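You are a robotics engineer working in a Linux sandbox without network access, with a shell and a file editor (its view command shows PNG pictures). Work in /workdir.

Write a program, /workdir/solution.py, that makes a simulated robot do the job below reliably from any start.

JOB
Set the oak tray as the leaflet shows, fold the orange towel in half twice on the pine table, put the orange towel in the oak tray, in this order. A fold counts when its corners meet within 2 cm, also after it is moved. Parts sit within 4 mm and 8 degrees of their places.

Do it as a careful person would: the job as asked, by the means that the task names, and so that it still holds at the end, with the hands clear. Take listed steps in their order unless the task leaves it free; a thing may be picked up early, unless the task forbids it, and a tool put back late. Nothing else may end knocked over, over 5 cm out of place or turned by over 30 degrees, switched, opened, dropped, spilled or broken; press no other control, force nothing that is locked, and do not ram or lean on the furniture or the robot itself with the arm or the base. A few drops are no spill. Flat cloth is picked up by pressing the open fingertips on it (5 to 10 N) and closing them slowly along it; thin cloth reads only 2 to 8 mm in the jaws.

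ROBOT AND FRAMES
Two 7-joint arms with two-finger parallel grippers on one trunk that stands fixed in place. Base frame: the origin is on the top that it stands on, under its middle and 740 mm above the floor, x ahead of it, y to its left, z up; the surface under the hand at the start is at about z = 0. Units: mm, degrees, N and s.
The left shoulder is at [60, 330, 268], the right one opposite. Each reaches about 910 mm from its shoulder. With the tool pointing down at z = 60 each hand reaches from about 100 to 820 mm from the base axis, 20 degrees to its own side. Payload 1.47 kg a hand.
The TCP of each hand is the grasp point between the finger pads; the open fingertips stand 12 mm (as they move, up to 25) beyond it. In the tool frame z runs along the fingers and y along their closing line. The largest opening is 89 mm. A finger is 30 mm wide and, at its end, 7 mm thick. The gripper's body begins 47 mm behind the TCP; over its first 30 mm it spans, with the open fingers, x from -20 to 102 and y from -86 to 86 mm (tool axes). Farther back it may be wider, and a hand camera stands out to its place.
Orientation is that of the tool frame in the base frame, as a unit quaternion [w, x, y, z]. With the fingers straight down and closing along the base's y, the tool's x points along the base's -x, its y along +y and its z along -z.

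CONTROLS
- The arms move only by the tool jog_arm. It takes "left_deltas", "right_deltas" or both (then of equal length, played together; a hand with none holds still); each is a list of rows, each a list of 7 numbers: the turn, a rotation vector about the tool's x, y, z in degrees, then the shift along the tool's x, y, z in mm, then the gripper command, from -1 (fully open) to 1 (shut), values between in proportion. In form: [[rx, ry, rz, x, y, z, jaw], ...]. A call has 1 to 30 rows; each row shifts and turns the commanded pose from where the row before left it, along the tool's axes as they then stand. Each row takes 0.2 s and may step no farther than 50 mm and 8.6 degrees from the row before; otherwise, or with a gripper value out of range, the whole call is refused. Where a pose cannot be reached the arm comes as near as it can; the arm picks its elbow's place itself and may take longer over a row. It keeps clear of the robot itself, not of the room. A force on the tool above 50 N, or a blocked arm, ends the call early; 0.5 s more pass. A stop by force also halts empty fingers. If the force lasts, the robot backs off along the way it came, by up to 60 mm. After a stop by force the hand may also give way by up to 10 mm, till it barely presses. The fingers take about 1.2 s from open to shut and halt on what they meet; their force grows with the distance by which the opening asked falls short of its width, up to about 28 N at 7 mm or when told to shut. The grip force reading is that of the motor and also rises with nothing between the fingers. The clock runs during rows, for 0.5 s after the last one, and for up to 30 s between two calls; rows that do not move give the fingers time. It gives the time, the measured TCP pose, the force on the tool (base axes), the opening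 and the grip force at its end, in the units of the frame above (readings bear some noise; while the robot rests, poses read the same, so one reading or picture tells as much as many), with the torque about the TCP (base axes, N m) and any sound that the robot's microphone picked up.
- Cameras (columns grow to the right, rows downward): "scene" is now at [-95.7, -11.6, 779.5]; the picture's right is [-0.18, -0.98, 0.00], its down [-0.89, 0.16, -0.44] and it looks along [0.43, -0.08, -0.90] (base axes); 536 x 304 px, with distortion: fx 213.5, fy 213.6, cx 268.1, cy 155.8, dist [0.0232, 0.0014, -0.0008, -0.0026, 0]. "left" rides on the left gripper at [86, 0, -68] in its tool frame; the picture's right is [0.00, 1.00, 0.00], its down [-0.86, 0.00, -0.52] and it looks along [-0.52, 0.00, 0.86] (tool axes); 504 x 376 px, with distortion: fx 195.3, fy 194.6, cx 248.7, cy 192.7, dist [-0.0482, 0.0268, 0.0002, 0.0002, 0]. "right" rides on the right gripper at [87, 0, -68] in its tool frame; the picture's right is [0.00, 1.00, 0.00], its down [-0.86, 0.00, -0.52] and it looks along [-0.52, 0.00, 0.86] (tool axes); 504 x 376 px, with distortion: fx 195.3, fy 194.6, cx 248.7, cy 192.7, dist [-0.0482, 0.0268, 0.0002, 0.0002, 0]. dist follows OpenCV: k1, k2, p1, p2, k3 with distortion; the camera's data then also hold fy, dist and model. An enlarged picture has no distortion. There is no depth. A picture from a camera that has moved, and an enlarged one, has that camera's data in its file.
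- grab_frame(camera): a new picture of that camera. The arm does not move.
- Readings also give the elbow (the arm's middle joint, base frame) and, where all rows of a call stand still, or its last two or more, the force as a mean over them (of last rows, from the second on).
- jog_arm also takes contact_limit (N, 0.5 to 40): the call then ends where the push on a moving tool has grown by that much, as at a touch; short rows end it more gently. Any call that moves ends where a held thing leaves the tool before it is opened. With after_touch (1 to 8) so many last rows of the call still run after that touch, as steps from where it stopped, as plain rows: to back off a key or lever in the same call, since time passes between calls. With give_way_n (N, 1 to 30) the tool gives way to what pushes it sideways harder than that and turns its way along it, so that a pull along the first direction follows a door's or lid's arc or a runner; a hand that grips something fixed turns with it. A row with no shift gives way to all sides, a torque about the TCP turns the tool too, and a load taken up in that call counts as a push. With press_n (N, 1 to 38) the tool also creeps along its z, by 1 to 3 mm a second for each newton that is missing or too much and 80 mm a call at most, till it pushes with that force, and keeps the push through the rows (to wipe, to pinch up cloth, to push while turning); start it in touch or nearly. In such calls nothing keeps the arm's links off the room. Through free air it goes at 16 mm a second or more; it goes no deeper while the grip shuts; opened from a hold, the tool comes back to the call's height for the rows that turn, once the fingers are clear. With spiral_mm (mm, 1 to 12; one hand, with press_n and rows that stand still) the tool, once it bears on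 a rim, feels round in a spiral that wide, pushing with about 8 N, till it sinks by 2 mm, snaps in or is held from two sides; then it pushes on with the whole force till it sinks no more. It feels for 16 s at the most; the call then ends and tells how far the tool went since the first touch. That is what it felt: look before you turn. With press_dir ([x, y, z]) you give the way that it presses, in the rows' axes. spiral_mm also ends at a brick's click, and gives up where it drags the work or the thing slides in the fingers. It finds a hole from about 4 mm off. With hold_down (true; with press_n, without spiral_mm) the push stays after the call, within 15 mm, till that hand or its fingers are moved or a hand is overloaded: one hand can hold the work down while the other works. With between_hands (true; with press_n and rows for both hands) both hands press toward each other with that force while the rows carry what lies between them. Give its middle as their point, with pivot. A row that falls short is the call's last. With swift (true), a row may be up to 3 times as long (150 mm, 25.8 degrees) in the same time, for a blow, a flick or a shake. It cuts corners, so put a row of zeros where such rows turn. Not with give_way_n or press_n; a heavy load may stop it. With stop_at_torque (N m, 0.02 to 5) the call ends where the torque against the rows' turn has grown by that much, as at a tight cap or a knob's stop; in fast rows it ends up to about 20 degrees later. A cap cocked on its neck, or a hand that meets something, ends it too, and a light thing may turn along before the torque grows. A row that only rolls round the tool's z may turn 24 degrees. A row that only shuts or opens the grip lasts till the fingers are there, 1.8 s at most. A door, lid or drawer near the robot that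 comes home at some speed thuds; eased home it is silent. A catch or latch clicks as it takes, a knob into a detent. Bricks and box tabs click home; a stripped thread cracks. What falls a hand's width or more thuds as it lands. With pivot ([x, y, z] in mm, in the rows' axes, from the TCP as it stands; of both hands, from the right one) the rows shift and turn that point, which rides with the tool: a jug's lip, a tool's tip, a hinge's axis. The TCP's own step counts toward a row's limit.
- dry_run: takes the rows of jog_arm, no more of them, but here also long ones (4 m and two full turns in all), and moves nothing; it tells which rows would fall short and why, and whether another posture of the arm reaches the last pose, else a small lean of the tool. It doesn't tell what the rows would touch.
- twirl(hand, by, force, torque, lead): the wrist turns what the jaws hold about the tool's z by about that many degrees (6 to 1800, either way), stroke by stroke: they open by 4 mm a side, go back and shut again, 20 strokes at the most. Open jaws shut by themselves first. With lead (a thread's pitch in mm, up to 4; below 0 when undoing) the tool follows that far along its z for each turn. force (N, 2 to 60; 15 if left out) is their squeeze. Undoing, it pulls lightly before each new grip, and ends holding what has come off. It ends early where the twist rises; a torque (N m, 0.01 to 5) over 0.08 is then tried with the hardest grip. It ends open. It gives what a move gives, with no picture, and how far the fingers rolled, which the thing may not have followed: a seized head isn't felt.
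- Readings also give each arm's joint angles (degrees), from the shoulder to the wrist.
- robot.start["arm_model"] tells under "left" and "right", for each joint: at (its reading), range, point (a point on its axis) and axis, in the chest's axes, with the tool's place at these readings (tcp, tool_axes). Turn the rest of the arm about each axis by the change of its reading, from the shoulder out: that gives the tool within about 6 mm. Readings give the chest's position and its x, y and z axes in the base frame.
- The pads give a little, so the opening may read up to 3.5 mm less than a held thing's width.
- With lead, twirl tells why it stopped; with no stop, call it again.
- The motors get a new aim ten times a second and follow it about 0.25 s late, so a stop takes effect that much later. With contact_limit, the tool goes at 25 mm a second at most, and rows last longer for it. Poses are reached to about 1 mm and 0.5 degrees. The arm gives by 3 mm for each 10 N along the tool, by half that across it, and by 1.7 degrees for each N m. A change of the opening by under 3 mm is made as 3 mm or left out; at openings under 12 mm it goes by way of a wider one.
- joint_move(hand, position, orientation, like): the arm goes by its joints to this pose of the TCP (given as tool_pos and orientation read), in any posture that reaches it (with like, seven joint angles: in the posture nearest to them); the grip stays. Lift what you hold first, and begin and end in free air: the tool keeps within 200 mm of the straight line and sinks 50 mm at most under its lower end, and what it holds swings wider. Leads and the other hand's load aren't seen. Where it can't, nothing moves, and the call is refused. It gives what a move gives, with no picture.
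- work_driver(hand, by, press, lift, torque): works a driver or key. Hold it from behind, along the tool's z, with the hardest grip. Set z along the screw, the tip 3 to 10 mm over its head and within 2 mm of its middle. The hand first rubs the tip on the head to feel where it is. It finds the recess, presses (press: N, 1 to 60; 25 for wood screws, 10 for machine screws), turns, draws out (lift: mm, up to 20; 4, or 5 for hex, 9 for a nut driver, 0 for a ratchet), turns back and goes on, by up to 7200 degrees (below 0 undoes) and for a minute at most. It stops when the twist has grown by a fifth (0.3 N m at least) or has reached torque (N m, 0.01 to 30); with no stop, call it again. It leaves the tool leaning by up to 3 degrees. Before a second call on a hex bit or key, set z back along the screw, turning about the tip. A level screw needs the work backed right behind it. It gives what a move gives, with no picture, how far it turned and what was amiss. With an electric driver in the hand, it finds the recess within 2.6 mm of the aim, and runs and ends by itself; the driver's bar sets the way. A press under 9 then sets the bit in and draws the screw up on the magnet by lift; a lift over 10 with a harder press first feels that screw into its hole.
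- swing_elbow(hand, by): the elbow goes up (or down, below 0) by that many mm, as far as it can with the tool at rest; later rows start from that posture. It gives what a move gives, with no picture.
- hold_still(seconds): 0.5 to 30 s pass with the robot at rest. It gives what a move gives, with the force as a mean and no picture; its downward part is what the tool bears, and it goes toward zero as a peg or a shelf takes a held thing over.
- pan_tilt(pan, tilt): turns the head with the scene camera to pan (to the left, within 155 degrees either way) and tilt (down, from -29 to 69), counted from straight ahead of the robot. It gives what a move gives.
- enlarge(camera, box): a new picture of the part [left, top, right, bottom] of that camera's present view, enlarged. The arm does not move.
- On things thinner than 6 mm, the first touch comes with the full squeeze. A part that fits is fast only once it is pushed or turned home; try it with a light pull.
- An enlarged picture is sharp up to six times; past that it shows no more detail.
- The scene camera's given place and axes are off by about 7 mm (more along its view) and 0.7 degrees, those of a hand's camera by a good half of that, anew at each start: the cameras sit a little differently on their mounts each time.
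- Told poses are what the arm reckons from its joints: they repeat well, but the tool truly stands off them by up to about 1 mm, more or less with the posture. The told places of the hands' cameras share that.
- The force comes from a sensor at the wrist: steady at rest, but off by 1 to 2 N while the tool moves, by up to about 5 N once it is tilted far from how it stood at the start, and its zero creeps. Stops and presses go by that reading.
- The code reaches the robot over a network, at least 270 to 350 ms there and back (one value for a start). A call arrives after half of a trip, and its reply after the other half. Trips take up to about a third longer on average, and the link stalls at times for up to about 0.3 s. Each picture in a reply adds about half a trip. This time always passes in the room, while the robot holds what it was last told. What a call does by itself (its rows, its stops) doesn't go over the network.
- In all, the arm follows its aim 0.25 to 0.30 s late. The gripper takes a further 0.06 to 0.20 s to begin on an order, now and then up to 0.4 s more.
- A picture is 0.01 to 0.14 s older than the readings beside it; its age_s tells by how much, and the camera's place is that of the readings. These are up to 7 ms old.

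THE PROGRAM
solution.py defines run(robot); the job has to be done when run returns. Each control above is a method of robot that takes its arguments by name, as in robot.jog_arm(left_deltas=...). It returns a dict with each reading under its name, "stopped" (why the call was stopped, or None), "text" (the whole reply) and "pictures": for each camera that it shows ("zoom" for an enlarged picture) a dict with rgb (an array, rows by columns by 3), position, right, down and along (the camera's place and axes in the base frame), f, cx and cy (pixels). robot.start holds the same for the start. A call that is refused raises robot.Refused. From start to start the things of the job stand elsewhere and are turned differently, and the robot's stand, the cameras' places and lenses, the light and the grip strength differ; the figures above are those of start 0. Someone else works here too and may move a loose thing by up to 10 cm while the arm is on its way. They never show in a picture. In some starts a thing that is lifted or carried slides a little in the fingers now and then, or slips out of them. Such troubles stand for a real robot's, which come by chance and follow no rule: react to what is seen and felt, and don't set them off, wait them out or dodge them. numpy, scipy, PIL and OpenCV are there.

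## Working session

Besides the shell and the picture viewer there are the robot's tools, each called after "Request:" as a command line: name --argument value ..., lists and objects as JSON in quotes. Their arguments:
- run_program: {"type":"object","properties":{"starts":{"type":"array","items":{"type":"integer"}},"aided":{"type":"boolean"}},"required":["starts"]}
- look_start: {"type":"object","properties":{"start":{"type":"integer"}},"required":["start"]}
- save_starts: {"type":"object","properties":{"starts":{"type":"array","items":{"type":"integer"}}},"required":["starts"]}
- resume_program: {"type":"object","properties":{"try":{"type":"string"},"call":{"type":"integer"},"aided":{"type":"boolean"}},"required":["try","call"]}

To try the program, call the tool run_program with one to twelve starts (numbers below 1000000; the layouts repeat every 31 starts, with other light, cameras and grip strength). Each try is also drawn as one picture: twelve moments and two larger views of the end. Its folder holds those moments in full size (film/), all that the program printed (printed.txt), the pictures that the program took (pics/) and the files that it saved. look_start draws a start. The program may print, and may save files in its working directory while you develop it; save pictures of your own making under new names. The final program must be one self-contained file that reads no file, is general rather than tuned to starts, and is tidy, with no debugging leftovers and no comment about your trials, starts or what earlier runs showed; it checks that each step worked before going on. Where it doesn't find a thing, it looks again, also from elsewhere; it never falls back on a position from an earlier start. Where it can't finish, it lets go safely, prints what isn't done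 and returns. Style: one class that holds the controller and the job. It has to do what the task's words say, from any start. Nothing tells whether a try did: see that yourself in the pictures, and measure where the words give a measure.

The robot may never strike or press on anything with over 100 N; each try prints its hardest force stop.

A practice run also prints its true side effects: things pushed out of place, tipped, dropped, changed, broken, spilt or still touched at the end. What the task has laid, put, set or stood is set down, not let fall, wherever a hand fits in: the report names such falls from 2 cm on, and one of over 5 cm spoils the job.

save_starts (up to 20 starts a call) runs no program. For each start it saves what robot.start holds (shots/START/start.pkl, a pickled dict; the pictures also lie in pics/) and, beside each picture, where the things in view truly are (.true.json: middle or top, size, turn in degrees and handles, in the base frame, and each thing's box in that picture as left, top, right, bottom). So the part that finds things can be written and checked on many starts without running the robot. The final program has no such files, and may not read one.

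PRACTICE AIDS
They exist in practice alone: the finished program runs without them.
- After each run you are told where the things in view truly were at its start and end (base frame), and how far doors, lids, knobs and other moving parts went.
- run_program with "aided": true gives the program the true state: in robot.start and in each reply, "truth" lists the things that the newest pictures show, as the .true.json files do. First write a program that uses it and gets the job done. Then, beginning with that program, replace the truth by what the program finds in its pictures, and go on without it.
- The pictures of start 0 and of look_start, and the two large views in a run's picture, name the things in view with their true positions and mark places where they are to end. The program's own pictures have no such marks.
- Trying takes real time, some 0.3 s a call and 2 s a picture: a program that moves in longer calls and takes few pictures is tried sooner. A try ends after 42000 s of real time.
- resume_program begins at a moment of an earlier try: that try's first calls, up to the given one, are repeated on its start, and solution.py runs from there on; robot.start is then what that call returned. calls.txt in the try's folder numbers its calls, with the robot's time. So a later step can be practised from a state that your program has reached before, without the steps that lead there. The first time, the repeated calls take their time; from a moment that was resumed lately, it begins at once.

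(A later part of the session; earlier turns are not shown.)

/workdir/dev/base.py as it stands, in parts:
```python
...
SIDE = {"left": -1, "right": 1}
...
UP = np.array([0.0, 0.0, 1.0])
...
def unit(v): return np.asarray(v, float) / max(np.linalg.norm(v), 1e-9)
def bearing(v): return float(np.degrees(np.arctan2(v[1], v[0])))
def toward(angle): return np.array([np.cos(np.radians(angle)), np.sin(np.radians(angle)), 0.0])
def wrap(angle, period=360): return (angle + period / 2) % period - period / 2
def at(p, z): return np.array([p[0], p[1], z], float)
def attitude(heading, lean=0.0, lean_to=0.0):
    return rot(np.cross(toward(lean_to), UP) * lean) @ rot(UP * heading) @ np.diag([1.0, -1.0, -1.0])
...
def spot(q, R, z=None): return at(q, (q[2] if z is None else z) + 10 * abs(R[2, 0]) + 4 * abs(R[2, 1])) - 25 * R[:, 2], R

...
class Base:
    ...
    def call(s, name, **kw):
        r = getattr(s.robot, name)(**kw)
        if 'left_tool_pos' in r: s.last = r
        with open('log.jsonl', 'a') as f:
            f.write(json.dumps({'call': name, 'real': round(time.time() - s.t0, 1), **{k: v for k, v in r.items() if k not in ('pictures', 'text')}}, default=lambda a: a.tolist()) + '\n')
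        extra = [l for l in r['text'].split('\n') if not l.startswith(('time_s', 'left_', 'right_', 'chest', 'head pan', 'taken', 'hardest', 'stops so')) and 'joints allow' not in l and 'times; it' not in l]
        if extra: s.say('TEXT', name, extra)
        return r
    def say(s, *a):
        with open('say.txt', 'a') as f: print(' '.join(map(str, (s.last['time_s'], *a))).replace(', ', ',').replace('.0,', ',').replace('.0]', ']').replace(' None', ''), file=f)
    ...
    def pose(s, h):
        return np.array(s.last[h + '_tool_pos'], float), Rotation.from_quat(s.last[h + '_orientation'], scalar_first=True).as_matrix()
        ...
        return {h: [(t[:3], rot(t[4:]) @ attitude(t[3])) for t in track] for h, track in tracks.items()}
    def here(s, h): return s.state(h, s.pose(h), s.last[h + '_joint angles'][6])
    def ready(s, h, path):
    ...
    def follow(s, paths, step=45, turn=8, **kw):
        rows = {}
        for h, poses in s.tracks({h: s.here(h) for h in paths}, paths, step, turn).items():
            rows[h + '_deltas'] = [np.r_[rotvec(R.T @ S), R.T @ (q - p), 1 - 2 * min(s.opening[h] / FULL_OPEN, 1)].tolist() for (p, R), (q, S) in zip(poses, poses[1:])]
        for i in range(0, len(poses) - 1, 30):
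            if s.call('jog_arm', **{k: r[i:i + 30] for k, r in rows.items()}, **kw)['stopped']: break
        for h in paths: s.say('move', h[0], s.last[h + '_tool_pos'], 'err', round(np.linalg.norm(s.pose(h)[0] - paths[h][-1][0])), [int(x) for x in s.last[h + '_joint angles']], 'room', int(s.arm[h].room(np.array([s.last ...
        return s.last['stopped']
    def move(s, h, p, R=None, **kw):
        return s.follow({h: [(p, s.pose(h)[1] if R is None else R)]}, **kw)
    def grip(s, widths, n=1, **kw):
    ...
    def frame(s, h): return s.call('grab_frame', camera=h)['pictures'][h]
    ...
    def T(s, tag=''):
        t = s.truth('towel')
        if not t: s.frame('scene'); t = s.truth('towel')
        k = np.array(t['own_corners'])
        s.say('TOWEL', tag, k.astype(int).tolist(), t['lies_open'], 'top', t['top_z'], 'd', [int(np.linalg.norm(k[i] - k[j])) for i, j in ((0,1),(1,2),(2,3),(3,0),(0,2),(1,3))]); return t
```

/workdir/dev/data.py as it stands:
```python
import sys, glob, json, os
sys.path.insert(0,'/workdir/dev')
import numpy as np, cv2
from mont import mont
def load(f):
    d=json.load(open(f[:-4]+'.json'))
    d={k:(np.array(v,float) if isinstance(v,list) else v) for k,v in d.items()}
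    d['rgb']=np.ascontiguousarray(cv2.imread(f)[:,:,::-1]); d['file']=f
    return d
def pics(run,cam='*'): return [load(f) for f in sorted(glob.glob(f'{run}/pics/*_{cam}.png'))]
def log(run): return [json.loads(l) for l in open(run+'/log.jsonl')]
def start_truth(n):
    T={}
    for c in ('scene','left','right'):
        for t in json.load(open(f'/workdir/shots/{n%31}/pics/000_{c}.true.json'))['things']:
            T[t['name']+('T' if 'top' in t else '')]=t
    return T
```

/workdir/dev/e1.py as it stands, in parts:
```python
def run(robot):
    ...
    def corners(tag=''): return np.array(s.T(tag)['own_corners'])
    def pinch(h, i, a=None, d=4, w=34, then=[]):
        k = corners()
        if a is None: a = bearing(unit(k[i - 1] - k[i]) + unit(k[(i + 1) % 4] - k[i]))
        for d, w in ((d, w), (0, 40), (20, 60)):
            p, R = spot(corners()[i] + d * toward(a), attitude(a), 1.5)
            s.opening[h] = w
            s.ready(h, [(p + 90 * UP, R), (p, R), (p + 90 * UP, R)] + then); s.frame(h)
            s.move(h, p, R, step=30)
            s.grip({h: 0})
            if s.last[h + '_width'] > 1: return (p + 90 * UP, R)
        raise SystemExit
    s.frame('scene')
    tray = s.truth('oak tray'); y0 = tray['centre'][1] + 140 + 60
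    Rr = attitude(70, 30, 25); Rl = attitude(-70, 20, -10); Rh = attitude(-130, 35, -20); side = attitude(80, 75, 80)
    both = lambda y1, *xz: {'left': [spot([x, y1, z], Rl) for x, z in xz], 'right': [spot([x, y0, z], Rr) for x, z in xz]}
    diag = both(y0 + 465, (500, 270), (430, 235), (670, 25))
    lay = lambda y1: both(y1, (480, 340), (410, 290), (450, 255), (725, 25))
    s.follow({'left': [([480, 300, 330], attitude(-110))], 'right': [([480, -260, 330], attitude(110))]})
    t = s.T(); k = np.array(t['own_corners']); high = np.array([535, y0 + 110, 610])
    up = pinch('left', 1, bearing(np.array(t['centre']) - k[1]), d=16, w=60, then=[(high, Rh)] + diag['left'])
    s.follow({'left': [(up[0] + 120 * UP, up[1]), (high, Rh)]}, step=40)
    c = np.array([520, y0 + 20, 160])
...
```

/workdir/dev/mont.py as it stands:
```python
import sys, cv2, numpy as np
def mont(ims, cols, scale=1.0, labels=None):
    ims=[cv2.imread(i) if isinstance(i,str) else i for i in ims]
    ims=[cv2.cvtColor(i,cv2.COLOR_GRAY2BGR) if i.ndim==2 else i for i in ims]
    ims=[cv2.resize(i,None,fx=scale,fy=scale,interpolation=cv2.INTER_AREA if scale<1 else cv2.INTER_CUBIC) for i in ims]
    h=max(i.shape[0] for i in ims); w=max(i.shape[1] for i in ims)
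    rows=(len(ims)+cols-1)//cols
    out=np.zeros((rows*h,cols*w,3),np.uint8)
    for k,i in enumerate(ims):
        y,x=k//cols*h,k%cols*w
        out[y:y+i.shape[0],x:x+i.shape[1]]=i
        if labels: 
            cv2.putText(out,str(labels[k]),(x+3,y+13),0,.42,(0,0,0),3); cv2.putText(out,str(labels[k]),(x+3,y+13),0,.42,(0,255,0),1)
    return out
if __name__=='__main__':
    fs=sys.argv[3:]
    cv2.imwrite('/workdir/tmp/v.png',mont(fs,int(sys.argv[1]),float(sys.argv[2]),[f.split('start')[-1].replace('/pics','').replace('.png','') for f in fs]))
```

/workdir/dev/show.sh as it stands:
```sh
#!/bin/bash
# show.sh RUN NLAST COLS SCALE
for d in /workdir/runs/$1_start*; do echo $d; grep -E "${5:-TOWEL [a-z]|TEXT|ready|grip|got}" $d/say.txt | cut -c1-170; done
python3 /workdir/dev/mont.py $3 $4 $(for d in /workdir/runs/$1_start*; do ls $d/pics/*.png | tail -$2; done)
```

View /workdir/tmp/v.png

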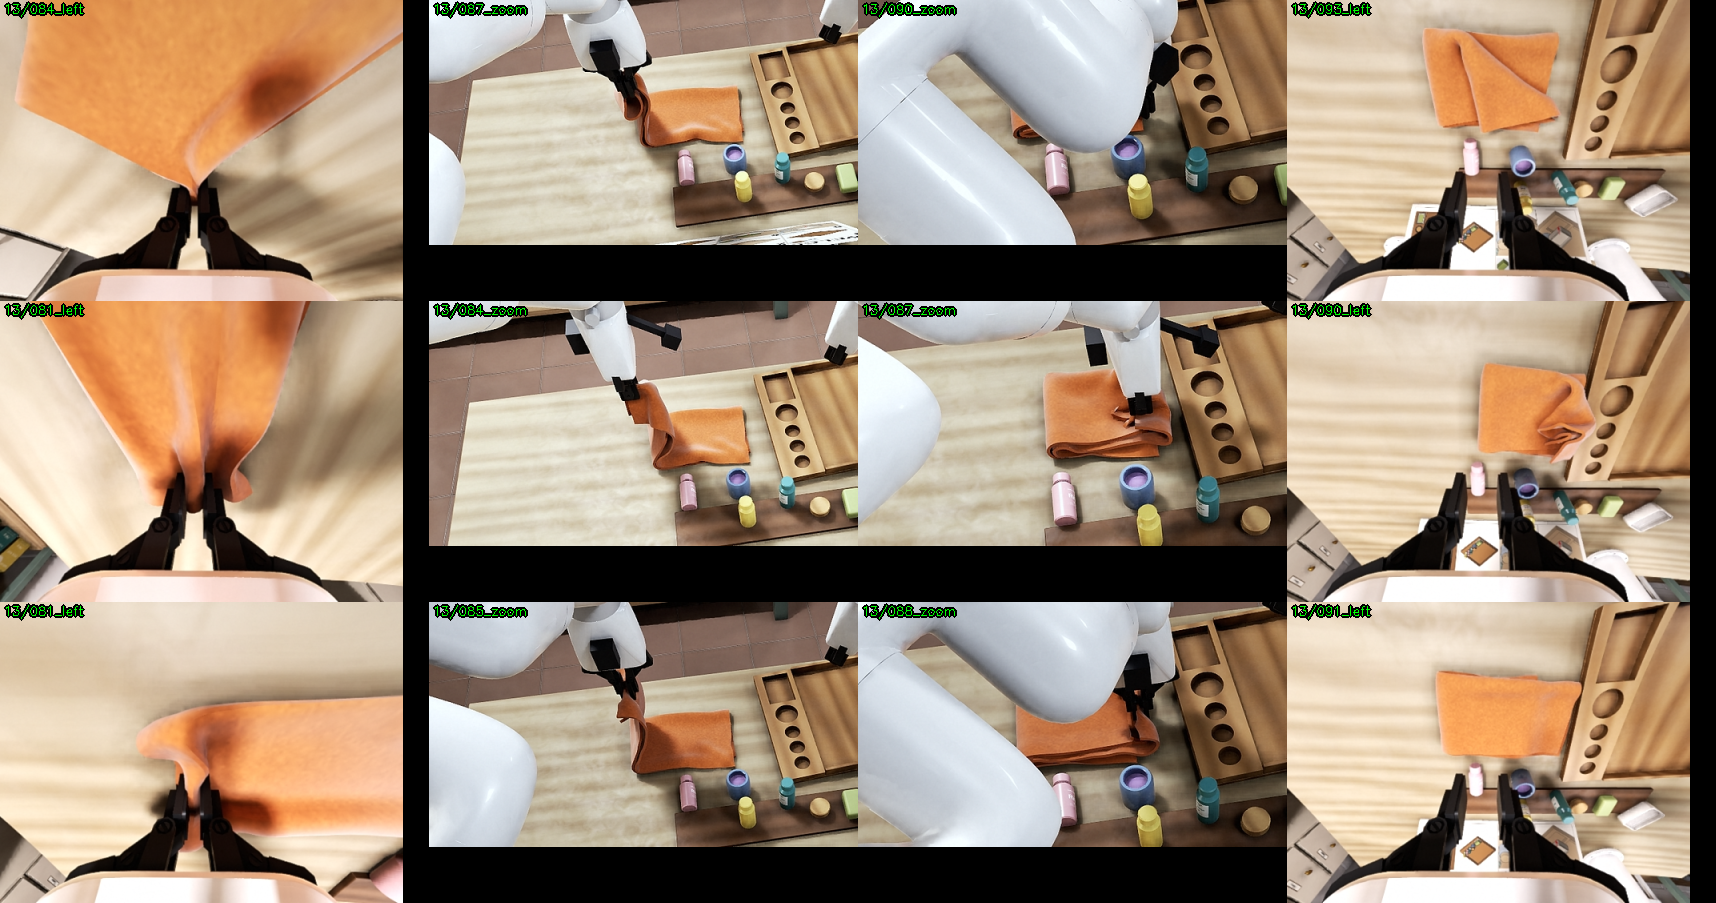

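```bash
cd /workdir
python3 - <<'E'
s=open('dev/e1.py').read()
i=s.index("    Rr = attitude(70")
s=s[:i]+'''    Rr = attitude(80, 30, 25); Rl = attitude(-90, 15, -10); Rh = attitude(-130, 35, -20); side = attitude(80, 75, 80)
    both = lambda y1, Rl, Rr, *xz: {'left': [spot([x, y1, z], Rl) for x, z in xz], 'right': [spot([x, y0, z], Rr) for x, z in xz]}
    diag = both(y0 + 465, Rl, Rr, (560, 280), (680, 245), (660, 215), (430, 25))
    lay = ((480, 340), (400, 290), (440, 255), (700, 12)); Rd = attitude(45, 20, -10)
    fold = ((480, 340), (400, 290), (440, 255), (600, 115), (560, 105)); Vl, Vr = attitude(-45), attitude(45, 10, 45)
    s.follow({'left': [([480, 300, 330], attitude(-110))], 'right': [([480, -260, 330], attitude(110))]})
    t = s.T(); k = np.array(t['own_corners']); high = np.array([535, y0 + 110, 610])
    up = pinch('left', 1, bearing(np.array(t['centre']) - k[1]), d=6, w=50, then=[(high, Rh)] + diag['left'])
    s.follow({'left': [(up[0] + 120 * UP, up[1]), (high, Rh)]}, step=40)
    c = np.array([520, y0 + 20, 160])
    s.ready('right', [(c - 130 * side[:, 2], side), (c, side)] + diag['right'] + both(0, Rd, Rr, *lay)['right'])
    k = corners('hang'); s.frame('right')
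    turn = np.clip(wrap(-100 - bearing(k[3] - k[1])), -55, 70)
    s.move('left', high, attitude(-130 + turn, 35, -20)); s.call('hold_still', seconds=1); k = corners('turned'); s.frame('right'); s.frame('scene')
    g = k[3] + 4 * UP - 14 * side[:, 2]
    s.follow({'right': [(g - 70 * side[:, 2], side), (g, side)]}, step=25); s.frame('right'); s.grip({'right': 0})
    if s.last['right_width'] < 1: return
    s.follow({h: diag[h][:1] for h in SIDE}, step=35); s.T('diag')
    s.follow({h: diag[h][1:] for h in SIDE}, step=25); s.T('diag laid')
    s.move('left', s.pose('left')[0] - 15 * UP); s.grip({'left': 30})
    s.follow({'left': [spot([440, y0 + 480, 120], Rl), ([580, y0 + 260, 250], attitude(0))]}); s.frame('left')
    def spread(ups, Rl, Rr, way):
        first = both(y0 + 360, Rl, Rr, way[0])
        s.follow({h: [ups.get(h, first[h][0])] + first[h] for h in SIDE}, step=35)
        s.move('left', *spot([480, y0 + 420, 340], Rl), contact_limit=1.5); s.T('edge')
        y1 = (s.pose('left')[0] + 25 * Rl[:, 2])[1] - 7
        s.follow(both(y1, Rl, Rr, *way), step=25); s.T('laid'); s.frame('scene')
        return y1
    def leave():
        s.grip({'right': 25, 'left': 25})
        s.follow({h: [(s.pose(h)[0] + [0, -SIDE[h] * 12, 20], s.pose(h)[1]), (s.pose(h)[0] + [0, 0, 130], s.pose(h)[1])] for h in SIDE})
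    k = corners(); a = bearing(unit(k[1] - k[2]) + unit(k[3] - k[2]))
    y1 = spread({'left': pinch('left', 2, a, then=both(y0 + 390, Rd, Rr, *lay)['left'], flip=180), 'right': spot([450, y0, 100], Rr)}, Rd, Rr, lay)
    leave(); s.T('rough'); s.move('left', [590, y0 + 200, 300], attitude(0)); s.frame('left')
    y1 = spread({h: pinch(h, i, then=both(y1, Vl, Vr, *fold, (440, 5))[h]) for h, i in (('left', 1), ('right', 0))}, Vl, Vr, fold)
    k = corners('top'); s.frame('left'); s.frame('right')
    s.follow({h: [spot(k[i] + [dx + 3, SIDE[h] * 3, 0], R, z) for dx, z in ((50, 65), (10, 22), (0, 7))] for h, i, R in (('left', 2, Vl), ('right', 3, Vr))}, step=20); s.T('over')
    leave(); s.T('fold1'); s.frame('left'); s.frame('right')
    h = 'left'
    s.move('right', [500, y0 - 220, 200], attitude(60, 20, 25))
    k = corners(); A, B = at((k[1] + k[2]) / 2, 0), at((k[0] + k[3]) / 2, 0)
    u = unit(B - A); v = np.cross(UP, u); R = attitude(bearing(v)); q = A + 14 * u + 60 * v
    s.opening[h] = 60
    s.ready(h, [spot(q, R, 90), spot(q, R, 3), spot(q + 150 * u, R, 160), spot(q + 370 * u, R, 20)])
    s.move(h, *spot(q, R, 1.5), step=30)
    s.grip({h: 0}); k = corners('pinched'); s.frame('left')
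    e = at((k[0] + k[3]) / 2, 0) + 60 * v - 72 * u
    path = [spot(q + f * (e - q), R, z) for f, z in ((.04, 50), (.22, 115), (.5, 140), (.75, 105), (.93, 55), (1, 22))]
    s.follow({h: path}, step=25); s.T('over2')
    s.grip({h: 25}); s.T('open')
    s.follow({h: [(path[-1][0] + 40 * u + 20 * UP, R), (path[-1][0] + 120 * UP, R), (at(e - 30 * u + 40 * v, 170), R)]}); s.T('fold2'); s.frame('left')
'''
s=s.replace("then=[]):","then=[], flip=0):").replace("attitude(a), 1.5)","attitude(a + flip), 1.5)")
open('dev/e1.py','w').write(s)
E
cat dev/base.py dev/e1.py > solution.py
```

```text
(no output)
```

Request:
run_program --starts '[4,25,3]' --aided true

```text
start 4: the program crashed; ended at 99 s after 48 calls; force stops 0; side effects: wt towel is still touched; picture: runs/018_start4/film.png
truly, at the start (base frame, mm): oak tray middle [577.0, -181.0, 12.0], turned 89.0 degrees; teal miniature middle [387.0, 99.0, 44.0], turned -121.0 degrees; pink miniature middle [345.0, 147.0, 44.0], turned 90.0 degrees; yellow miniature middle [329.0, 65.0, 44.0], turned 85.0 degrees; stoneware crock middle [371.0, -28.0, 31.0], turned -157.0 degrees; wide cork middle [353.0, -102.0, 19.0], turned 3.0 degrees; china dish middle [324.0, -261.0, 20.0], turned 79.0 degrees; olive soap tablet middle [345.0, -164.0, 19.0], turned 90.0 degrees; orange towel middle [598.0, 281.0, 20.0], its own corners [[573.0, 349.0, 3.0], [493.0, 234.0, 15.0], [687.0, 241.0, 3.0], [671.0, 328.0, 9.0]], 30% lying open; pine table top [340.0, -10.0, 0.0], turned -90.0 degrees; oak tray top [576.0, -219.0, 6.0], turned 89.0 degrees; yellow t-shirt middle [606.0, -441.0, 31.0], its own corners (two of the hem, then the upper outer ends) [[574.0, -453.0, 9.0], [600.0, -460.0, 1.0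], [664.0, -528.0, 1.0], [579.0, -342.0, 2.0]], the middle of its top edge [650.0, -425.0, 2.0], 22% lying open; oak tray leaflet middle [165.0, 21.0, 133.0], turned 91.0 degrees; toiletries board middle [345.0, -50.0, 4.0], turned 90.0 degrees
truly, at the end (base frame, mm): oak tray middle [577.0, -181.0, 12.0], turned 89.0 degrees; teal miniature middle [387.0, 99.0, 44.0], turned -121.0 degrees; pink miniature middle [345.0, 147.0, 44.0], turned 90.0 degrees; yellow miniature middle [329.0, 65.0, 44.0], turned 85.0 degrees; stoneware crock middle [371.0, -28.0, 31.0], turned -157.0 degrees; wide cork middle [353.0, -102.0, 19.0], turned 3.0 degrees; china dish middle [324.0, -261.0, 20.0], turned 79.0 degrees; olive soap tablet middle [345.0, -164.0, 19.0], turned 90.0 degrees; orange towel middle [628.0, 253.0, 9.0], its own corners [[642.0, 221.0, 3.0], [454.0, 412.0, 16.0], [710.0, 420.0, 3.0], [718.0, 34.0, 3.0]], 51% lying open; pine table top [340.0, -10.0, 0.0], turned -90.0 degrees; toiletries board middle [345.0, -50.0, 4.0], turned 90.0 degrees
Traceback (most recent call last):
  File "solution.py", line 218, in run
    y1 = spread({h: pinch(h, i, then=both(y1, Vl, Vr, *fold, (440, 5))[h]) for h, i in (('left', 1), ('right', 0))}, Vl, Vr, fold)
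                    ~~~~~^^^^^^^^^^^^^^^^^^^^^^^^^^^^^^^^^^^^^^^^^^^^^^^^^
  File "solution.py", line 177, in pinch
    s.ready(h, [(p + 90 * UP, R), (p, R), (p + 90 * UP, R)] + then); s.frame(h)
    ~~~~~~~^^^^^^^^^^^^^^^^^^^^^^^^^^^^^^^^^^^^^^^^^^^^^^^^^^^^^^^^
  File "solution.py", line 124, in ready
    room = arm.rehearse(Q, s.tracks({h: s.state(h, path[0])}, {h: path[1:]}, 50, 12)[h], s.leaflet)
  File "solution.py", line 78, in rehearse
    room = np.minimum(room, np.where(miss > 1, -miss - 20, s.room(Q, leaflet)))
                                                           ~~~~~~^^^^^^^^^^^^
  File "solution.py", line 67, in room
    edge = leaflet - points[0, 0]
                     ~~~~~~^^^^^^
IndexError: index 0 is out of bounds for axis 0 with size 0

start 25: the program crashed; ended at 104 s after 49 calls; force stops 0; side effects: wt towel is still touched; picture: runs/018_start25/film.png
truly, at the start (base frame, mm): oak tray middle [573.0, -186.0, 12.0], turned 91.0 degrees; teal miniature middle [384.0, 85.0, 44.0], turned 127.0 degrees; pink miniature middle [368.0, 211.0, 14.0], turned 1.0 degrees; yellow miniature middle [345.0, 35.0, 44.0], turned 90.0 degrees; stoneware crock middle [361.0, -25.0, 31.0], turned 158.0 degrees; wide cork middle [359.0, -112.0, 19.0], turned -95.0 degrees; china dish middle [345.0, -237.0, 20.0], turned 90.0 degrees; olive soap tablet middle [345.0, -164.0, 19.0], turned 90.0 degrees; orange towel middle [579.0, 283.0, 20.0], its own corners [[547.0, 348.0, 3.0], [473.0, 231.0, 15.0], [666.0, 247.0, 3.0], [636.0, 334.0, 8.0]], 31% lying open; pine table top [340.0, -10.0, 0.0], turned -90.0 degrees; oak tray top [574.0, -224.0, 6.0], turned 91.0 degrees; yellow t-shirt middle [606.0, -441.0, 31.0], its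 own corners (two of the hem, then the upper outer ends) [[574.0, -453.0, 9.0], [600.0, -460.0, 1.0], [664.0, -528.0, 1.0], [579.0, -342.0, 2.0]], the middle of its top edge [650.0, -425.0, 2.0], 22% lying open; oak tray leaflet middle [168.0, 41.0, 133.0], turned 91.0 degrees; toiletries board middle [345.0, -50.0, 4.0], turned 90.0 degrees
truly, at the end (base frame, mm): oak tray middle [573.0, -186.0, 12.0], turned 91.0 degrees; teal miniature middle [384.0, 85.0, 44.0], turned 127.0 degrees; pink miniature middle [368.0, 211.0, 14.0], turned 1.0 degrees; yellow miniature middle [345.0, 35.0, 44.0], turned 90.0 degrees; stoneware crock middle [361.0, -25.0, 31.0], turned 158.0 degrees; wide cork middle [359.0, -112.0, 19.0], turned -95.0 degrees; china dish middle [345.0, -237.0, 20.0], turned 90.0 degrees; olive soap tablet middle [345.0, -164.0, 19.0], turned 90.0 degrees; orange towel middle [610.0, 230.0, 8.0], its own corners [[656.0, 191.0, 3.0], [429.0, 392.0, 2.0], [700.0, 402.0, 3.0], [709.0, 13.0, 3.0]], 57% lying open; pine table top [340.0, -10.0, 0.0], turned -90.0 degrees; oak tray top [574.0, -224.0, 6.0], turned 91.0 degrees; toiletries board middle [345.0, -50.0, 4.0], turned 90.0 degrees; oak tray leaflet middle [168.0, 41.0, 133.0], turned 91.0 degrees
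Traceback (most recent call last):
  File "solution.py", line 218, in run
    y1 = spread({h: pinch(h, i, then=both(y1, Vl, Vr, *fold, (440, 5))[h]) for h, i in (('left', 1), ('right', 0))}, Vl, Vr, fold)
                    ~~~~~^^^^^^^^^^^^^^^^^^^^^^^^^^^^^^^^^^^^^^^^^^^^^^^^^
  File "solution.py", line 177, in pinch
    s.ready(h, [(p + 90 * UP, R), (p, R), (p + 90 * UP, R)] + then); s.frame(h)
    ~~~~~~~^^^^^^^^^^^^^^^^^^^^^^^^^^^^^^^^^^^^^^^^^^^^^^^^^^^^^^^^
  File "solution.py", line 124, in ready
    room = arm.rehearse(Q, s.tracks({h: s.state(h, path[0])}, {h: path[1:]}, 50, 12)[h], s.leaflet)
  File "solution.py", line 78, in rehearse
    room = np.minimum(room, np.where(miss > 1, -miss - 20, s.room(Q, leaflet)))
                                                           ~~~~~~^^^^^^^^^^^^
  File "solution.py", line 67, in room
    edge = leaflet - points[0, 0]
                     ~~~~~~^^^^^^
IndexError: index 0 is out of bounds for axis 0 with size 0

start 3: the program ran to its end; ended at 133 s after 66 calls; force stops 0; side effects: none; picture: runs/018_start3/film.png
truly, at the start (base frame, mm): oak tray middle [600.0, -250.0, 12.0], turned 178.0 degrees; teal miniature middle [421.0, -13.0, 14.0], turned 93.0 degrees; pink miniature middle [358.0, 105.0, 14.0], turned 180.0 degrees; yellow miniature middle [406.0, -213.0, 36.0], turned -175.0 degrees; stoneware crock middle [409.0, -133.0, 23.0], turned -157.0 degrees; wide cork middle [332.0, -201.0, 19.0], turned 90.0 degrees; china dish middle [297.0, -367.0, 20.0], turned 155.0 degrees; olive soap tablet middle [314.0, -276.0, 19.0], turned 174.0 degrees; orange towel middle [543.0, 156.0, 21.0], its own corners [[518.0, 219.0, 3.0], [449.0, 92.0, 15.0], [634.0, 127.0, 3.0],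 [510.0, 214.0, 58.0]], 30% lying open; pine table top [340.0, -110.0, 0.0], turned -90.0 degrees; oak tray top [638.0, -251.0, 6.0], turned 178.0 degrees; toiletries board middle [332.0, -151.0, 4.0], turned 90.0 degrees; oak tray leaflet middle [172.0, -55.0, 133.0], turned 90.0 degrees; yellow t-shirt middle [606.0, -541.0, 31.0], its own corners (two of the hem, then the upper outer ends) [[574.0, -553.0, 9.0], [600.0, -560.0, 1.0], [664.0, -628.0, 1.0], [579.0, -442.0, 2.0]], the middle of its top edge [650.0, -525.0, 2.0], 22% lying open
truly, at the end (base frame, mm): oak tray middle [600.0, -250.0, 12.0], turned 178.0 degrees; teal miniature middle [419.0, 25.0, 15.0], turned -87.0 degrees; pink miniature middle [358.0, 105.0, 14.0], turned 180.0 degrees; yellow miniature middle [406.0, -213.0, 36.0], turned -175.0 degrees; stoneware crock middle [409.0, -133.0, 23.0], turned -157.0 degrees; wide cork middle [332.0, -201.0, 19.0], turned 90.0 degrees; china dish middle [297.0, -367.0, 20.0], turned 155.0 degrees; olive soap tablet middle [314.0, -276.0, 19.0], turned 174.0 degrees; orange towel middle [577.0, 34.0, 19.0], its own corners [[579.0, -37.0, 5.0], [646.0, 69.0, 3.0], [544.0, 157.0, 3.0], [550.0, -12.0, 3.0]], 26% lying open; pine table top [340.0, -110.0, 0.0], turned -90.0 degrees; oak tray top [638.0, -251.0, 6.0], turned 178.0 degrees; toiletries board middle [332.0, -151.0, 4.0], turned 90.0 degrees; yellow t-shirt middle [606.0, -541.0, 31.0], its own corners (two of the hem, then the upper outer ends) [[574.0, -553.0, 9.0], [600.0, -560.0, 1.0], [664.0, -628.0, 1.0], [579.0, -442.0, 2.0]], the middle of its top edge [650.0, -525.0, 2.0], 22% lying open; oak tray leaflet middle [172.0, -55.0, 133.0], turned 90.0 degrees
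```

```bash
cd /workdir && dev/show.sh 018 9 9 0.42 "TOWEL (tu|diag l|e|l|r|o|f|p)|TEXT.*(leant|reach|left the)|grip .* 0 "
```

```text
/workdir/runs/018_start25
11.4 grip left 0 2.8 27.5 [478,233.2,26.5] [0.1,0.1,-0.1]
26.8 TOWEL turned [[555,130,221],[546,121,598],[491,60,373],[439,148,131]] 0.15 top 602.0 d [377,239,262,147,179,479]
34.3 grip right 0 2.4 27.8 [437.8,134.8,137.7] [-0.2,0.4,-0.3]
43.0 TOWEL diag laid [[534,119,3],[427,480,36],[613,341,3],[428,13,33]] 0.53 top 76.0 d [377,234,377,152,235,467]
64.9 grip left 0 0.8 1.9 [608.5,339.3,27.9] [-0.4,0,3.3]
71.1 grip left 0 2.4 27.9 [615.1,339.6,27.2] [-0.4,-0.7,2]
77.6 TOWEL edge [[493,199,283],[439,376,94],[479,416,341],[477,14,349]] 0.21 top 393.0 d [264,253,402,197,225,444]
83.1 TOWEL laid [[656,191,3],[430,389,18],[699,407,11],[698,13,19]] 0.56 top 66.0 d [300,269,394,183,220,461]
87.0 TOWEL rough [[656,191,3],[430,389,18],[700,401,3],[710,13,3]] 0.57 top 33.0 d [300,270,388,186,214,469]
97.4 grip left 0 0.0 20.6 [434.3,388.2,27.4] [0.5,0.3,3.9]
103.6 grip left 0 2.0 28.6 [436.6,388.3,27.8] [-0.4,-0.8,4.3]
/workdir/runs/018_start3
12.1 grip left 0 2.9 28.0 [453.9,96,26.3] [0,-0.3,0.1]
27.0 TOWEL turned [[504,81,226],[543,58,601],[517,0,373],[451,60,130]] 0.14 top 606.0 d [377,236,258,111,168,479]
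33.9 grip right 0 2.3 27.9 [447.5,47.3,137.7] [-0.4,-0.1,-0.4]
42.5 TOWEL diag laid [[523,76,4],[425,416,40],[618,299,3],[445,-41,28]] 0.53 top 58.0 d [355,228,382,142,242,457]
64.2 grip left 0 1.2 2.9 [614.3,298.3,28.3] [0.1,0,3.7]
70.8 TOWEL edge [[498,-66,180],[408,134,17],[582,-28,3],[495,-44,340]] 0.16 top 371.0 d [273,238,348,161,199,378]
76.3 TOWEL laid [[556,-26,8],[421,124,21],[606,-29,3],[700,-40,3]] 0.34 top 57.0 d [202,240,94,144,50,324]
80.0 TOWEL rough [[555,-26,8],[421,124,21],[604,-29,3],[714,-25,5]] 0.35 top 56.0 d [201,239,110,159,49,329]
89.1 grip left 0 2.3 27.6 [425.6,119.3,30.3] [-0.8,-1.6,8.1]
96.2 grip right 0 4.3 27.6 [556.5,-19.3,35] [-1.9,0.8,12.8]
101.0 TOWEL edge [[519,-29,187],[481,301,349],[465,144,184],[484,-2,189]] 0.19 top 354.0 d [369,228,147,44,181,342]
105.6 TOWEL laid [[596,-40,4],[565,296,116],[545,140,4],[568,-14,3]] 0.22 top 123.0 d [355,193,155,38,187,329]
110.6 TOWEL over [[586,-41,3],[556,142,22],[542,152,1],[557,-14,1]] 0.27 top 52.0 d [186,27,166,39,197,157]
115.0 TOWEL fold1 [[579,-37,5],[613,229,3],[539,153,3],[550,-12,3]] 0.32 top 55.0 d [268,106,165,38,194,249]
123.9 grip left 0 3.2 27.5 [635.2,173.4,26.3] [-0.1,0,1]
123.9 TOWEL pinched [[579,-37,5],[618,203,3],[539,153,3],[550,-13,3]] 0.31 top 55.0 d [243,93,166,37,194,226]
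128.2 TOWEL over2 [[579,-37,5],[621,70,17],[545,157,3],[550,-12,3]] 0.24 top 54.0 d [115,116,169,38,196,109]
129.7 TOWEL open [[579,-37,5],[620,81,14],[545,157,3],[550,-12,3]] 0.24 top 54.0 d [125,107,169,38,196,116]
131.9 TOWEL fold2 [[579,-37,5],[646,69,3],[544,157,3],[550,-12,3]] 0.26 top 53.0 d [125,134,169,38,197,125]
/workdir/runs/018_start4
10.1 grip left 0 2.6 28.2 [498,237,26.2] [-0.2,0.3,-0.2]
25.4 TOWEL turned [[532,112,240],[541,130,596],[529,94,376],[509,53,147]] 0.15 top 615.0 d [356,223,233,112,137,456]
38.6 grip right 0 3.3 12.8 [505.7,39.6,154.5] [-1.2,0,0.1]
47.1 TOWEL diag laid [[524,151,4],[426,491,38],[618,360,3],[439,27,21]] 0.52 top 54.0 d [355,235,378,151,229,464]
67.7 grip left 0 0.7 2.6 [615.4,359.4,28.2] [1.2,0.1,3.7]
69.1 TEXT joint_move ['stopped (left hand): the held thing left the tool; the commanded pose is now the measured one']
72.3 grip left 0 2.6 28.3 [619.2,358.9,27.3] [0.8,-2.8,9.7]
78.8 TOWEL edge [[498,230,255],[423,420,116],[483,434,342],[484,34,332]] 0.22 top 368.0 d [247,234,400,211,222,446]
85.1 TOWEL laid [[642,221,3],[453,414,29],[703,427,15],[707,32,6]] 0.52 top 44.0 d [271,250,395,199,215,459]
89.5 TOWEL rough [[642,221,3],[452,414,28],[710,420,3],[718,34,3]] 0.52 top 35.0 d [271,259,386,201,210,464]
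98.7 grip left 0 2.6 27.9 [456.2,412,25.9] [0.5,0.2,-0.4]
```

View /workdir/tmp/v.png

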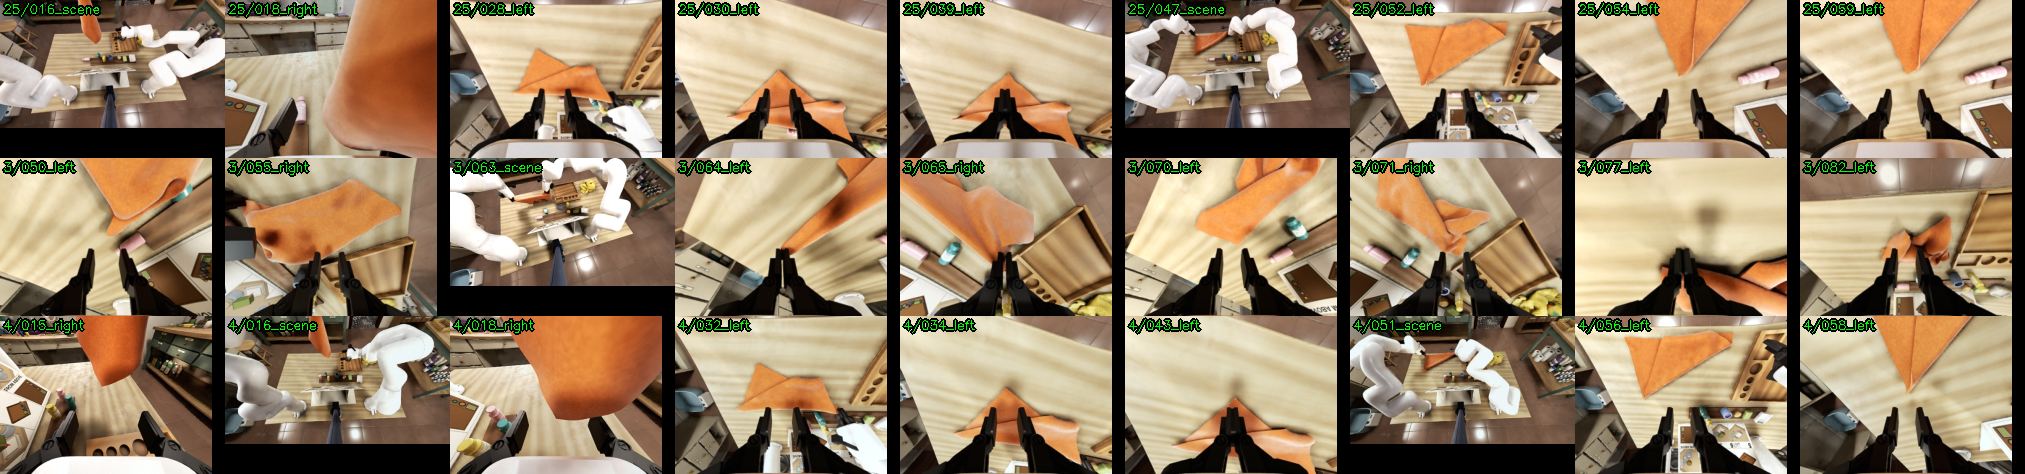

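```bash
cd /workdir && python3 - <<'E'
import sys; sys.path.insert(0,'dev')
from data import *
for run,a,b in (('018_start25',50,73),('018_start3',50,68),('014_start13',70,100)):
    for l in log('runs/'+run):
        if a<l['time_s']<b and l['call']!='grab_frame':
            h='left' if run<'018' and l['time_s']<80 or run>'018' else 'right'
            print(l['time_s'],l['call'],l[h+'_width'],l[h+'_gripper_force'],l[h+'_tool_pos'][2],l[h+'_force'][2])
    print()
E
grep -h "TOWEL diag" runs/018*/say.txt runs/014*/say.txt | cut -c1-90
python3 dev/mont.py 3 1 runs/018_start25/pics/028_left.png runs/018_start4/pics/032_left.png runs/018_start25/pics/052_left.png $(for n in 4 25 13; do ls runs/014_start$n/pics/*left.png | sed -n 3p; done)
```

```text
38.1 TOWEL diag [[552,120,134],[556,480,290],[588,338,93],[558,12,288]] 0.21 top 332.0 d [
43.0 TOWEL diag laid [[534,119,3],[427,480,36],[613,341,3],[428,13,33]] 0.53 top 76.0 d [3
37.8 TOWEL diag [[523,75,122],[558,416,295],[613,286,98],[575,-42,277]] 0.25 top 312.0 d [
42.5 TOWEL diag laid [[523,76,4],[425,416,40],[618,299,3],[445,-41,28]] 0.53 top 58.0 d [3
42.3 TOWEL diag [[533,144,115],[558,491,291],[589,355,87],[572,27,276]] 0.26 top 307.0 d [
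47.1 TOWEL diag laid [[524,151,4],[426,491,38],[618,360,3],[439,27,21]] 0.52 top 54.0 d [3
35.7 TOWEL diag [[485,139,78],[493,465,276],[486,293,107],[498,-23,278]] 0.23 top 305.0 d 
40.0 TOWEL diag laid [[475,140,5],[662,462,29],[509,297,3],[668,-22,32]] 0.52 top 62.0 d [
42.7 TOWEL diag [[481,148,105],[495,493,276],[513,357,82],[507,21,266]] 0.21 top 301.0 d [
47.1 TOWEL diag laid [[511,147,5],[662,493,32],[519,369,8],[677,20,20]] 0.49 top 57.0 d [3
38.2 TOWEL diag [[473,183,77],[488,504,283],[473,339,106],[504,22,269]] 0.22 top 298.0 d [
42.6 TOWEL diag laid [[474,185,5],[660,502,39],[493,341,4],[674,21,22]] 0.55 top 54.0 d [3Traceback (most recent call last):
  File "<stdin>", line 5, in <module>
KeyError: 'time_s'
```

View /workdir/tmp/v.png

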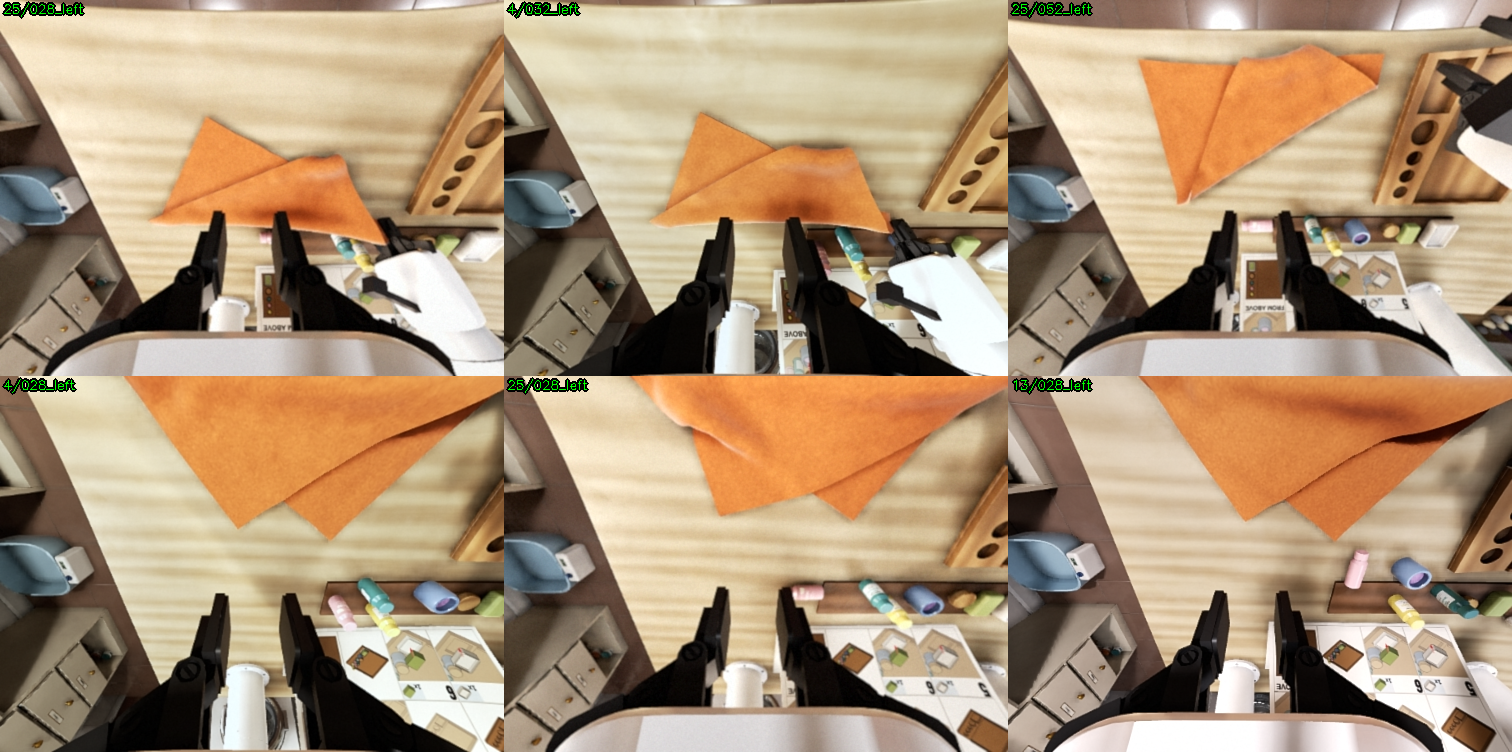

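```bash
cd /workdir && python3 - <<'E'
import sys; sys.path.insert(0,'dev')
from data import *
for run,a,b in (('018_start25',55,73),('018_start3',55,68),('014_start13',70,102)):
    for l in log('runs/'+run):
        if a<l.get('time_s',0)<b and l['call']!='grab_frame':
            h='left' if run<'018' and l['time_s']<80 or run>'018' else 'right'
            print(l['time_s'],l['call'][:5],l[h+'_width'],l[h+'_gripper_force'],l[h+'_tool_pos'][2],l[h+'_force'][2],end=' | ')
    print()
E
```

```text
60.5 jog_a 0.8 2.5 27.9 3.3 | 61.9 hold_ 0.8 1.6 27.9 3.4 | 63.4 hold_ 0.8 2.0 27.9 3.4 | 64.9 hold_ 0.8 1.9 27.9 3.3 | 66.9 joint 0.0 0.0 116.6 0.1 | 69.2 jog_a 40.0 0.0 26.6 0.9 | 71.1 jog_a 2.4 27.9 27.2 2.0 | 
59.9 jog_a 1.2 2.0 28.3 3.7 | 61.3 hold_ 1.2 2.1 28.3 3.7 | 62.8 hold_ 1.2 2.5 28.3 3.7 | 64.2 hold_ 1.2 2.9 28.3 3.7 | 67.5 jog_a 0.3 0.1 365.2 0.2 | 
71.1 joint 24.3 0.1 116.3 -0.1 | 73.0 jog_a 33.6 0.3 26.8 1.4 | 78.9 jog_a 3.8 11.6 27.3 0.9 | 81.3 joint 25.3 0.1 116.7 0.0 | 83.5 jog_a 34.9 0.6 26.8 3.3 | 89.4 jog_a 0.0 0.0 25.7 0.0 | 90.9 jog_a 40.0 0.1 117.2 -0.3 | 93.1 jog_a 40.0 0.5 28.4 4.9 | 98.9 jog_a 6.1 4.6 29.0 5.3 | 
```

```bash
cd /workdir && python3 - <<'E'
import sys; sys.path.insert(0,'dev')
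from data import *
for run in sorted(glob.glob('runs/01[0-8]*')):
    L=[l for l in log(run) if 'time_s' in l and l['call']!='grab_frame']
    for h in ('left','right'):
        for a,b,c,d in zip(L,L[1:],L[2:],L[3:]):
            if b[h+'_width']>19 and c[h+'_width']<14 and (c['time_s']-b['time_s']>3.2 or run[5:8] in('014','018')):
                print(run[5:].replace('start',''),h[0],round(c['time_s']-b['time_s'],1),[(x[h+'_width'],x[h+'_gripper_force']) for x in (a,b,c,d)],[int(x) for x in b[h+'_joint angles']],np.round(np.abs(np.array(c[h+'_joint angles'])-b[h+'_joint angles']).max(),1))
E
grep -n -E " 5[0-9]\.| 60\." runs/018_start25/calls.txt
```

```text
010_18 l 3.5 [(60.1, 0.1), (60.5, 0.1), (4.4, 27.9), (4.4, 27.8)] [118, -28, -128, 131, -38, 36, 5] 0.5
012_26 l 5.8 [(30.4, 0.1), (30.4, 0.2), (4.0, 5.2), (4.0, 4.6)] [30, 16, -30, 136, 17, 29, -66] 0.4
012_26 l 5.8 [(30.0, 0.0), (30.0, 0.7), (1.9, 9.4), (1.9, 9.3)] [29, 16, -29, 137, 16, 29, -65] 2.2
012_26 l 5.8 [(40.0, 0.0), (40.0, 0.0), (0.4, 2.9), (0.0, 0.1)] [30, 16, -30, 136, 16, 29, -64] 0.3
012_26 l 5.9 [(29.5, 0.0), (30.0, 0.8), (3.1, 7.3), (2.9, 5.7)] [19, 17, -23, 133, 14, 30, -71] 0.5
014_13 l 1.9 [(60.2, 0.1), (60.2, 0.1), (12.8, 27.7), (3.5, 28.3)] [23, 18, -3, 130, 2, 30, 50] 0.7
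014_13 l 2.5 [(30.4, 0.0), (34.6, 0.1), (3.5, 27.9), (3.5, 28.0)] [47, 24, -41, 130, 29, 33, -30] 0.3
014_13 l 5.9 [(24.3, 0.1), (33.6, 0.3), (3.8, 11.6), (3.8, 11.0)] [132, -25, -137, 129, -29, 35, -31] 0.3
014_13 r 2.5 [(89.0, 0.0), (89.0, 0.0), (2.6, 27.8), (2.6, 27.9)] [142, -47, -113, 120, 82, 27, -146] 0.2
014_13 r 5.9 [(25.3, 0.1), (34.9, 0.6), (0.0, 0.0), (40.0, 0.1)] [62, 33, -28, 111, 23, 40, -21] 0.3
014_13 r 5.8 [(40.0, 0.1), (40.0, 0.5), (6.1, 4.6), (5.8, 3.1)] [61, 35, -27, 107, 23, 42, -21] 0.5
014_25 l 2.4 [(60.0, 0.1), (60.0, 0.0), (3.6, 28.1), (3.6, 27.9)] [44, 18, -31, 135, 18, 30, 24] 0.1
014_25 l 1.8 [(34.4, 0.0), (34.4, 0.3), (4.0, 28.0), (4.0, 27.8)] [119, -33, -124, 127, -44, 41, 9] 0.4
014_25 l 1.7 [(34.0, 0.1), (34.0, 0.7), (2.0, 27.8), (2.0, 28.0)] [110, -42, -115, 125, -54, 48, -10] 0.2
014_25 r 5.9 [(88.8, 0.1), (88.8, 0.1), (3.2, 12.3), (3.2, 11.9)] [137, -53, -100, 126, 88, 14, -154] 0.2
014_25 r 5.9 [(34.0, 0.0), (34.4, 0.0), (4.8, 8.9), (4.4, 7.4)] [43, 39, -10, 96, 9, 45, -20] 0.2
014_4 l 5.8 [(60.1, 0.0), (60.1, 0.0), (5.9, 7.5), (4.0, 27.8)] [45, 21, -32, 130, 21, 32, 19] 0.3
014_4 l 2.5 [(30.0, 0.1), (34.0, 0.1), (3.6, 27.9), (3.6, 27.9)] [62, 34, -62, 131, 48, 41, -47] 0.5
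014_4 l 5.8 [(24.4, 0.1), (33.7, 0.2), (3.6, 5.2), (3.6, 5.5)] [130, -24, -140, 129, -27, 34, -40] 0.4
014_4 r 2.6 [(88.8, 0.0), (88.8, 0.0), (2.3, 27.6), (2.3, 28.3)] [134, -79, -100, 128, 4, -1, -92] 0.1
014_4 r 1.6 [(33.7, 0.0), (33.7, 0.1), (3.6, 28.0), (3.6, 27.6)] [63, 33, -23, 109, 20, 40, -12] 0.5
018_25 l 2.1 [(88.8, 0.1), (50.0, 0.1), (2.8, 27.5), (2.8, 27.6)] [57, 20, -42, 136, 26, 31, 19] 0.1
018_25 l 5.9 [(29.6, 0.1), (33.6, 0.3), (0.8, 2.5), (0.8, 1.6)] [141, -40, -138, 107, -36, 46, 36] 0.3
018_25 l 1.9 [(0.0, 0.0), (40.0, 0.0), (2.4, 27.9), (2.0, 28.1)] [122, -67, -106, 102, -70, 69, 51] 0.1
018_25 l 1.9 [(34.0, 0.1), (34.4, 0.3), (0.0, 20.6), (40.0, 0.1)] [83, -78, -91, 140, -83, 80, 24] 0.5
018_25 r 3.1 [(88.8, 0.0), (88.8, 0.1), (2.4, 27.8), (2.4, 28.0)] [-29, 85, 78, 135, 5, -25, -93] 0.1
018_3 l 2.1 [(49.9, 0.1), (49.9, 0.0), (2.9, 28.0), (2.9, 27.5)] [38, 18, -7, 131, 4, 30, 61] 0.1
018_3 l 5.9 [(33.6, 0.1), (33.6, 0.1), (1.2, 2.0), (1.2, 2.1)] [12, 32, -9, 107, 7, 40, 15] 0.4
018_3 l 1.6 [(34.5, 0.0), (34.8, 0.8), (2.3, 27.6), (2.3, 28.2)] [38, 12, -8, 139, 5, 27, -18] 0.5
018_3 l 2.1 [(60.0, 0.1), (60.3, 0.0), (3.2, 27.5), (2.9, 28.0)] [31, 41, -19, 95, 18, 46, 1] 0.1
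018_3 r 3.0 [(88.7, 0.1), (88.7, 0.1), (2.3, 27.9), (2.3, 27.9)] [35, 15, -8, 136, 118, 61, -153] 0.1
018_3 r 2.3 [(25.2, 0.1), (34.8, 2.4), (4.3, 27.6), (4.1, 27.5)] [162, -63, -112, 94, -63, 67, 0] 0.7
018_4 l 1.8 [(88.8, 0.0), (50.2, 0.0), (2.6, 28.2), (2.3, 27.9)] [74, 36, -61, 129, 50, 43, 0] 0.1
018_4 l 5.8 [(29.7, 0.1), (33.7, 0.0), (0.7, 2.3), (0.7, 2.4)] [141, -40, -139, 106, -35, 46, 34] 0.3
018_4 l 1.6 [(0.0, 0.0), (40.9, 1.7), (2.6, 28.3), (2.3, 27.8)] [140, -42, -138, 104, -37, 48, 34] 0.3
018_4 r 6.3 [(88.8, 0.0), (88.8, 0.1), (3.3, 12.6), (3.3, 12.6)] [70, 29, -51, 128, 120, 77, -140] 0.4
21:21 50.3 s jog_arm
22:22 50.7 s grab_frame
23:23 52.4 s joint_move
24:24 52.8 s grab_frame
25:25 54.6 s jog_arm
26:26 60.5 s jog_arm
```

```bash
cd /workdir && cat > dev/e3.py <<'E'
def run(robot):
    s = Base(robot); h = 'left'
    def corners(tag=''): return np.array(s.T(tag)['own_corners'])
    def jog(rows, **kw):
        t = s.last['time_s']; s.call('jog_arm', left_deltas=rows, **kw); return round(s.last['time_s'] - t, 1), s.last['left_width'], s.last['left_gripper_force']
    Z = [0] * 6
    ways = {'tiny': lambda: jog([[0, 0, 0, 0, 0, .02 * (-1) ** i, 1] for i in range(8)]), 'still': lambda: jog([Z + [1]] * 5), 'one': lambda: jog([Z + [1]]), 'press': lambda: jog([Z + [1]] * 5, press_n=5)}
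    for n, way in enumerate(['tiny', 'one', 'still', 'press'] * 4):
        k = corners(); a = bearing(unit(k[1] - k[2]) + unit(k[3] - k[2]))
        p, R = spot(k[2] + 4 * toward(a), attitude(a + 180), 1.5)
        if n: s.opening[h] = 34; s.follow({h: [(p + 20 * UP, R), (p + 20 * UP, R), (p, R)]}, step=15)
        out = [ways[way]()]
        if out[0][2] < 18:
            out.append(jog([Z + [1]] * 3))
        if out[-1][2] < 18:
            out.append(jog([Z + [.99], Z + [1]]))
        if out[-1][2] < 18:
            out.append(jog([Z + [.75], Z + [1]]))
        s.say('RES', way, out, k[2])
        s.opening[h] = 0; s.grip({h: 25})
E
cat dev/base.py dev/e3.py > solution.py
```

```text
(no output)
```

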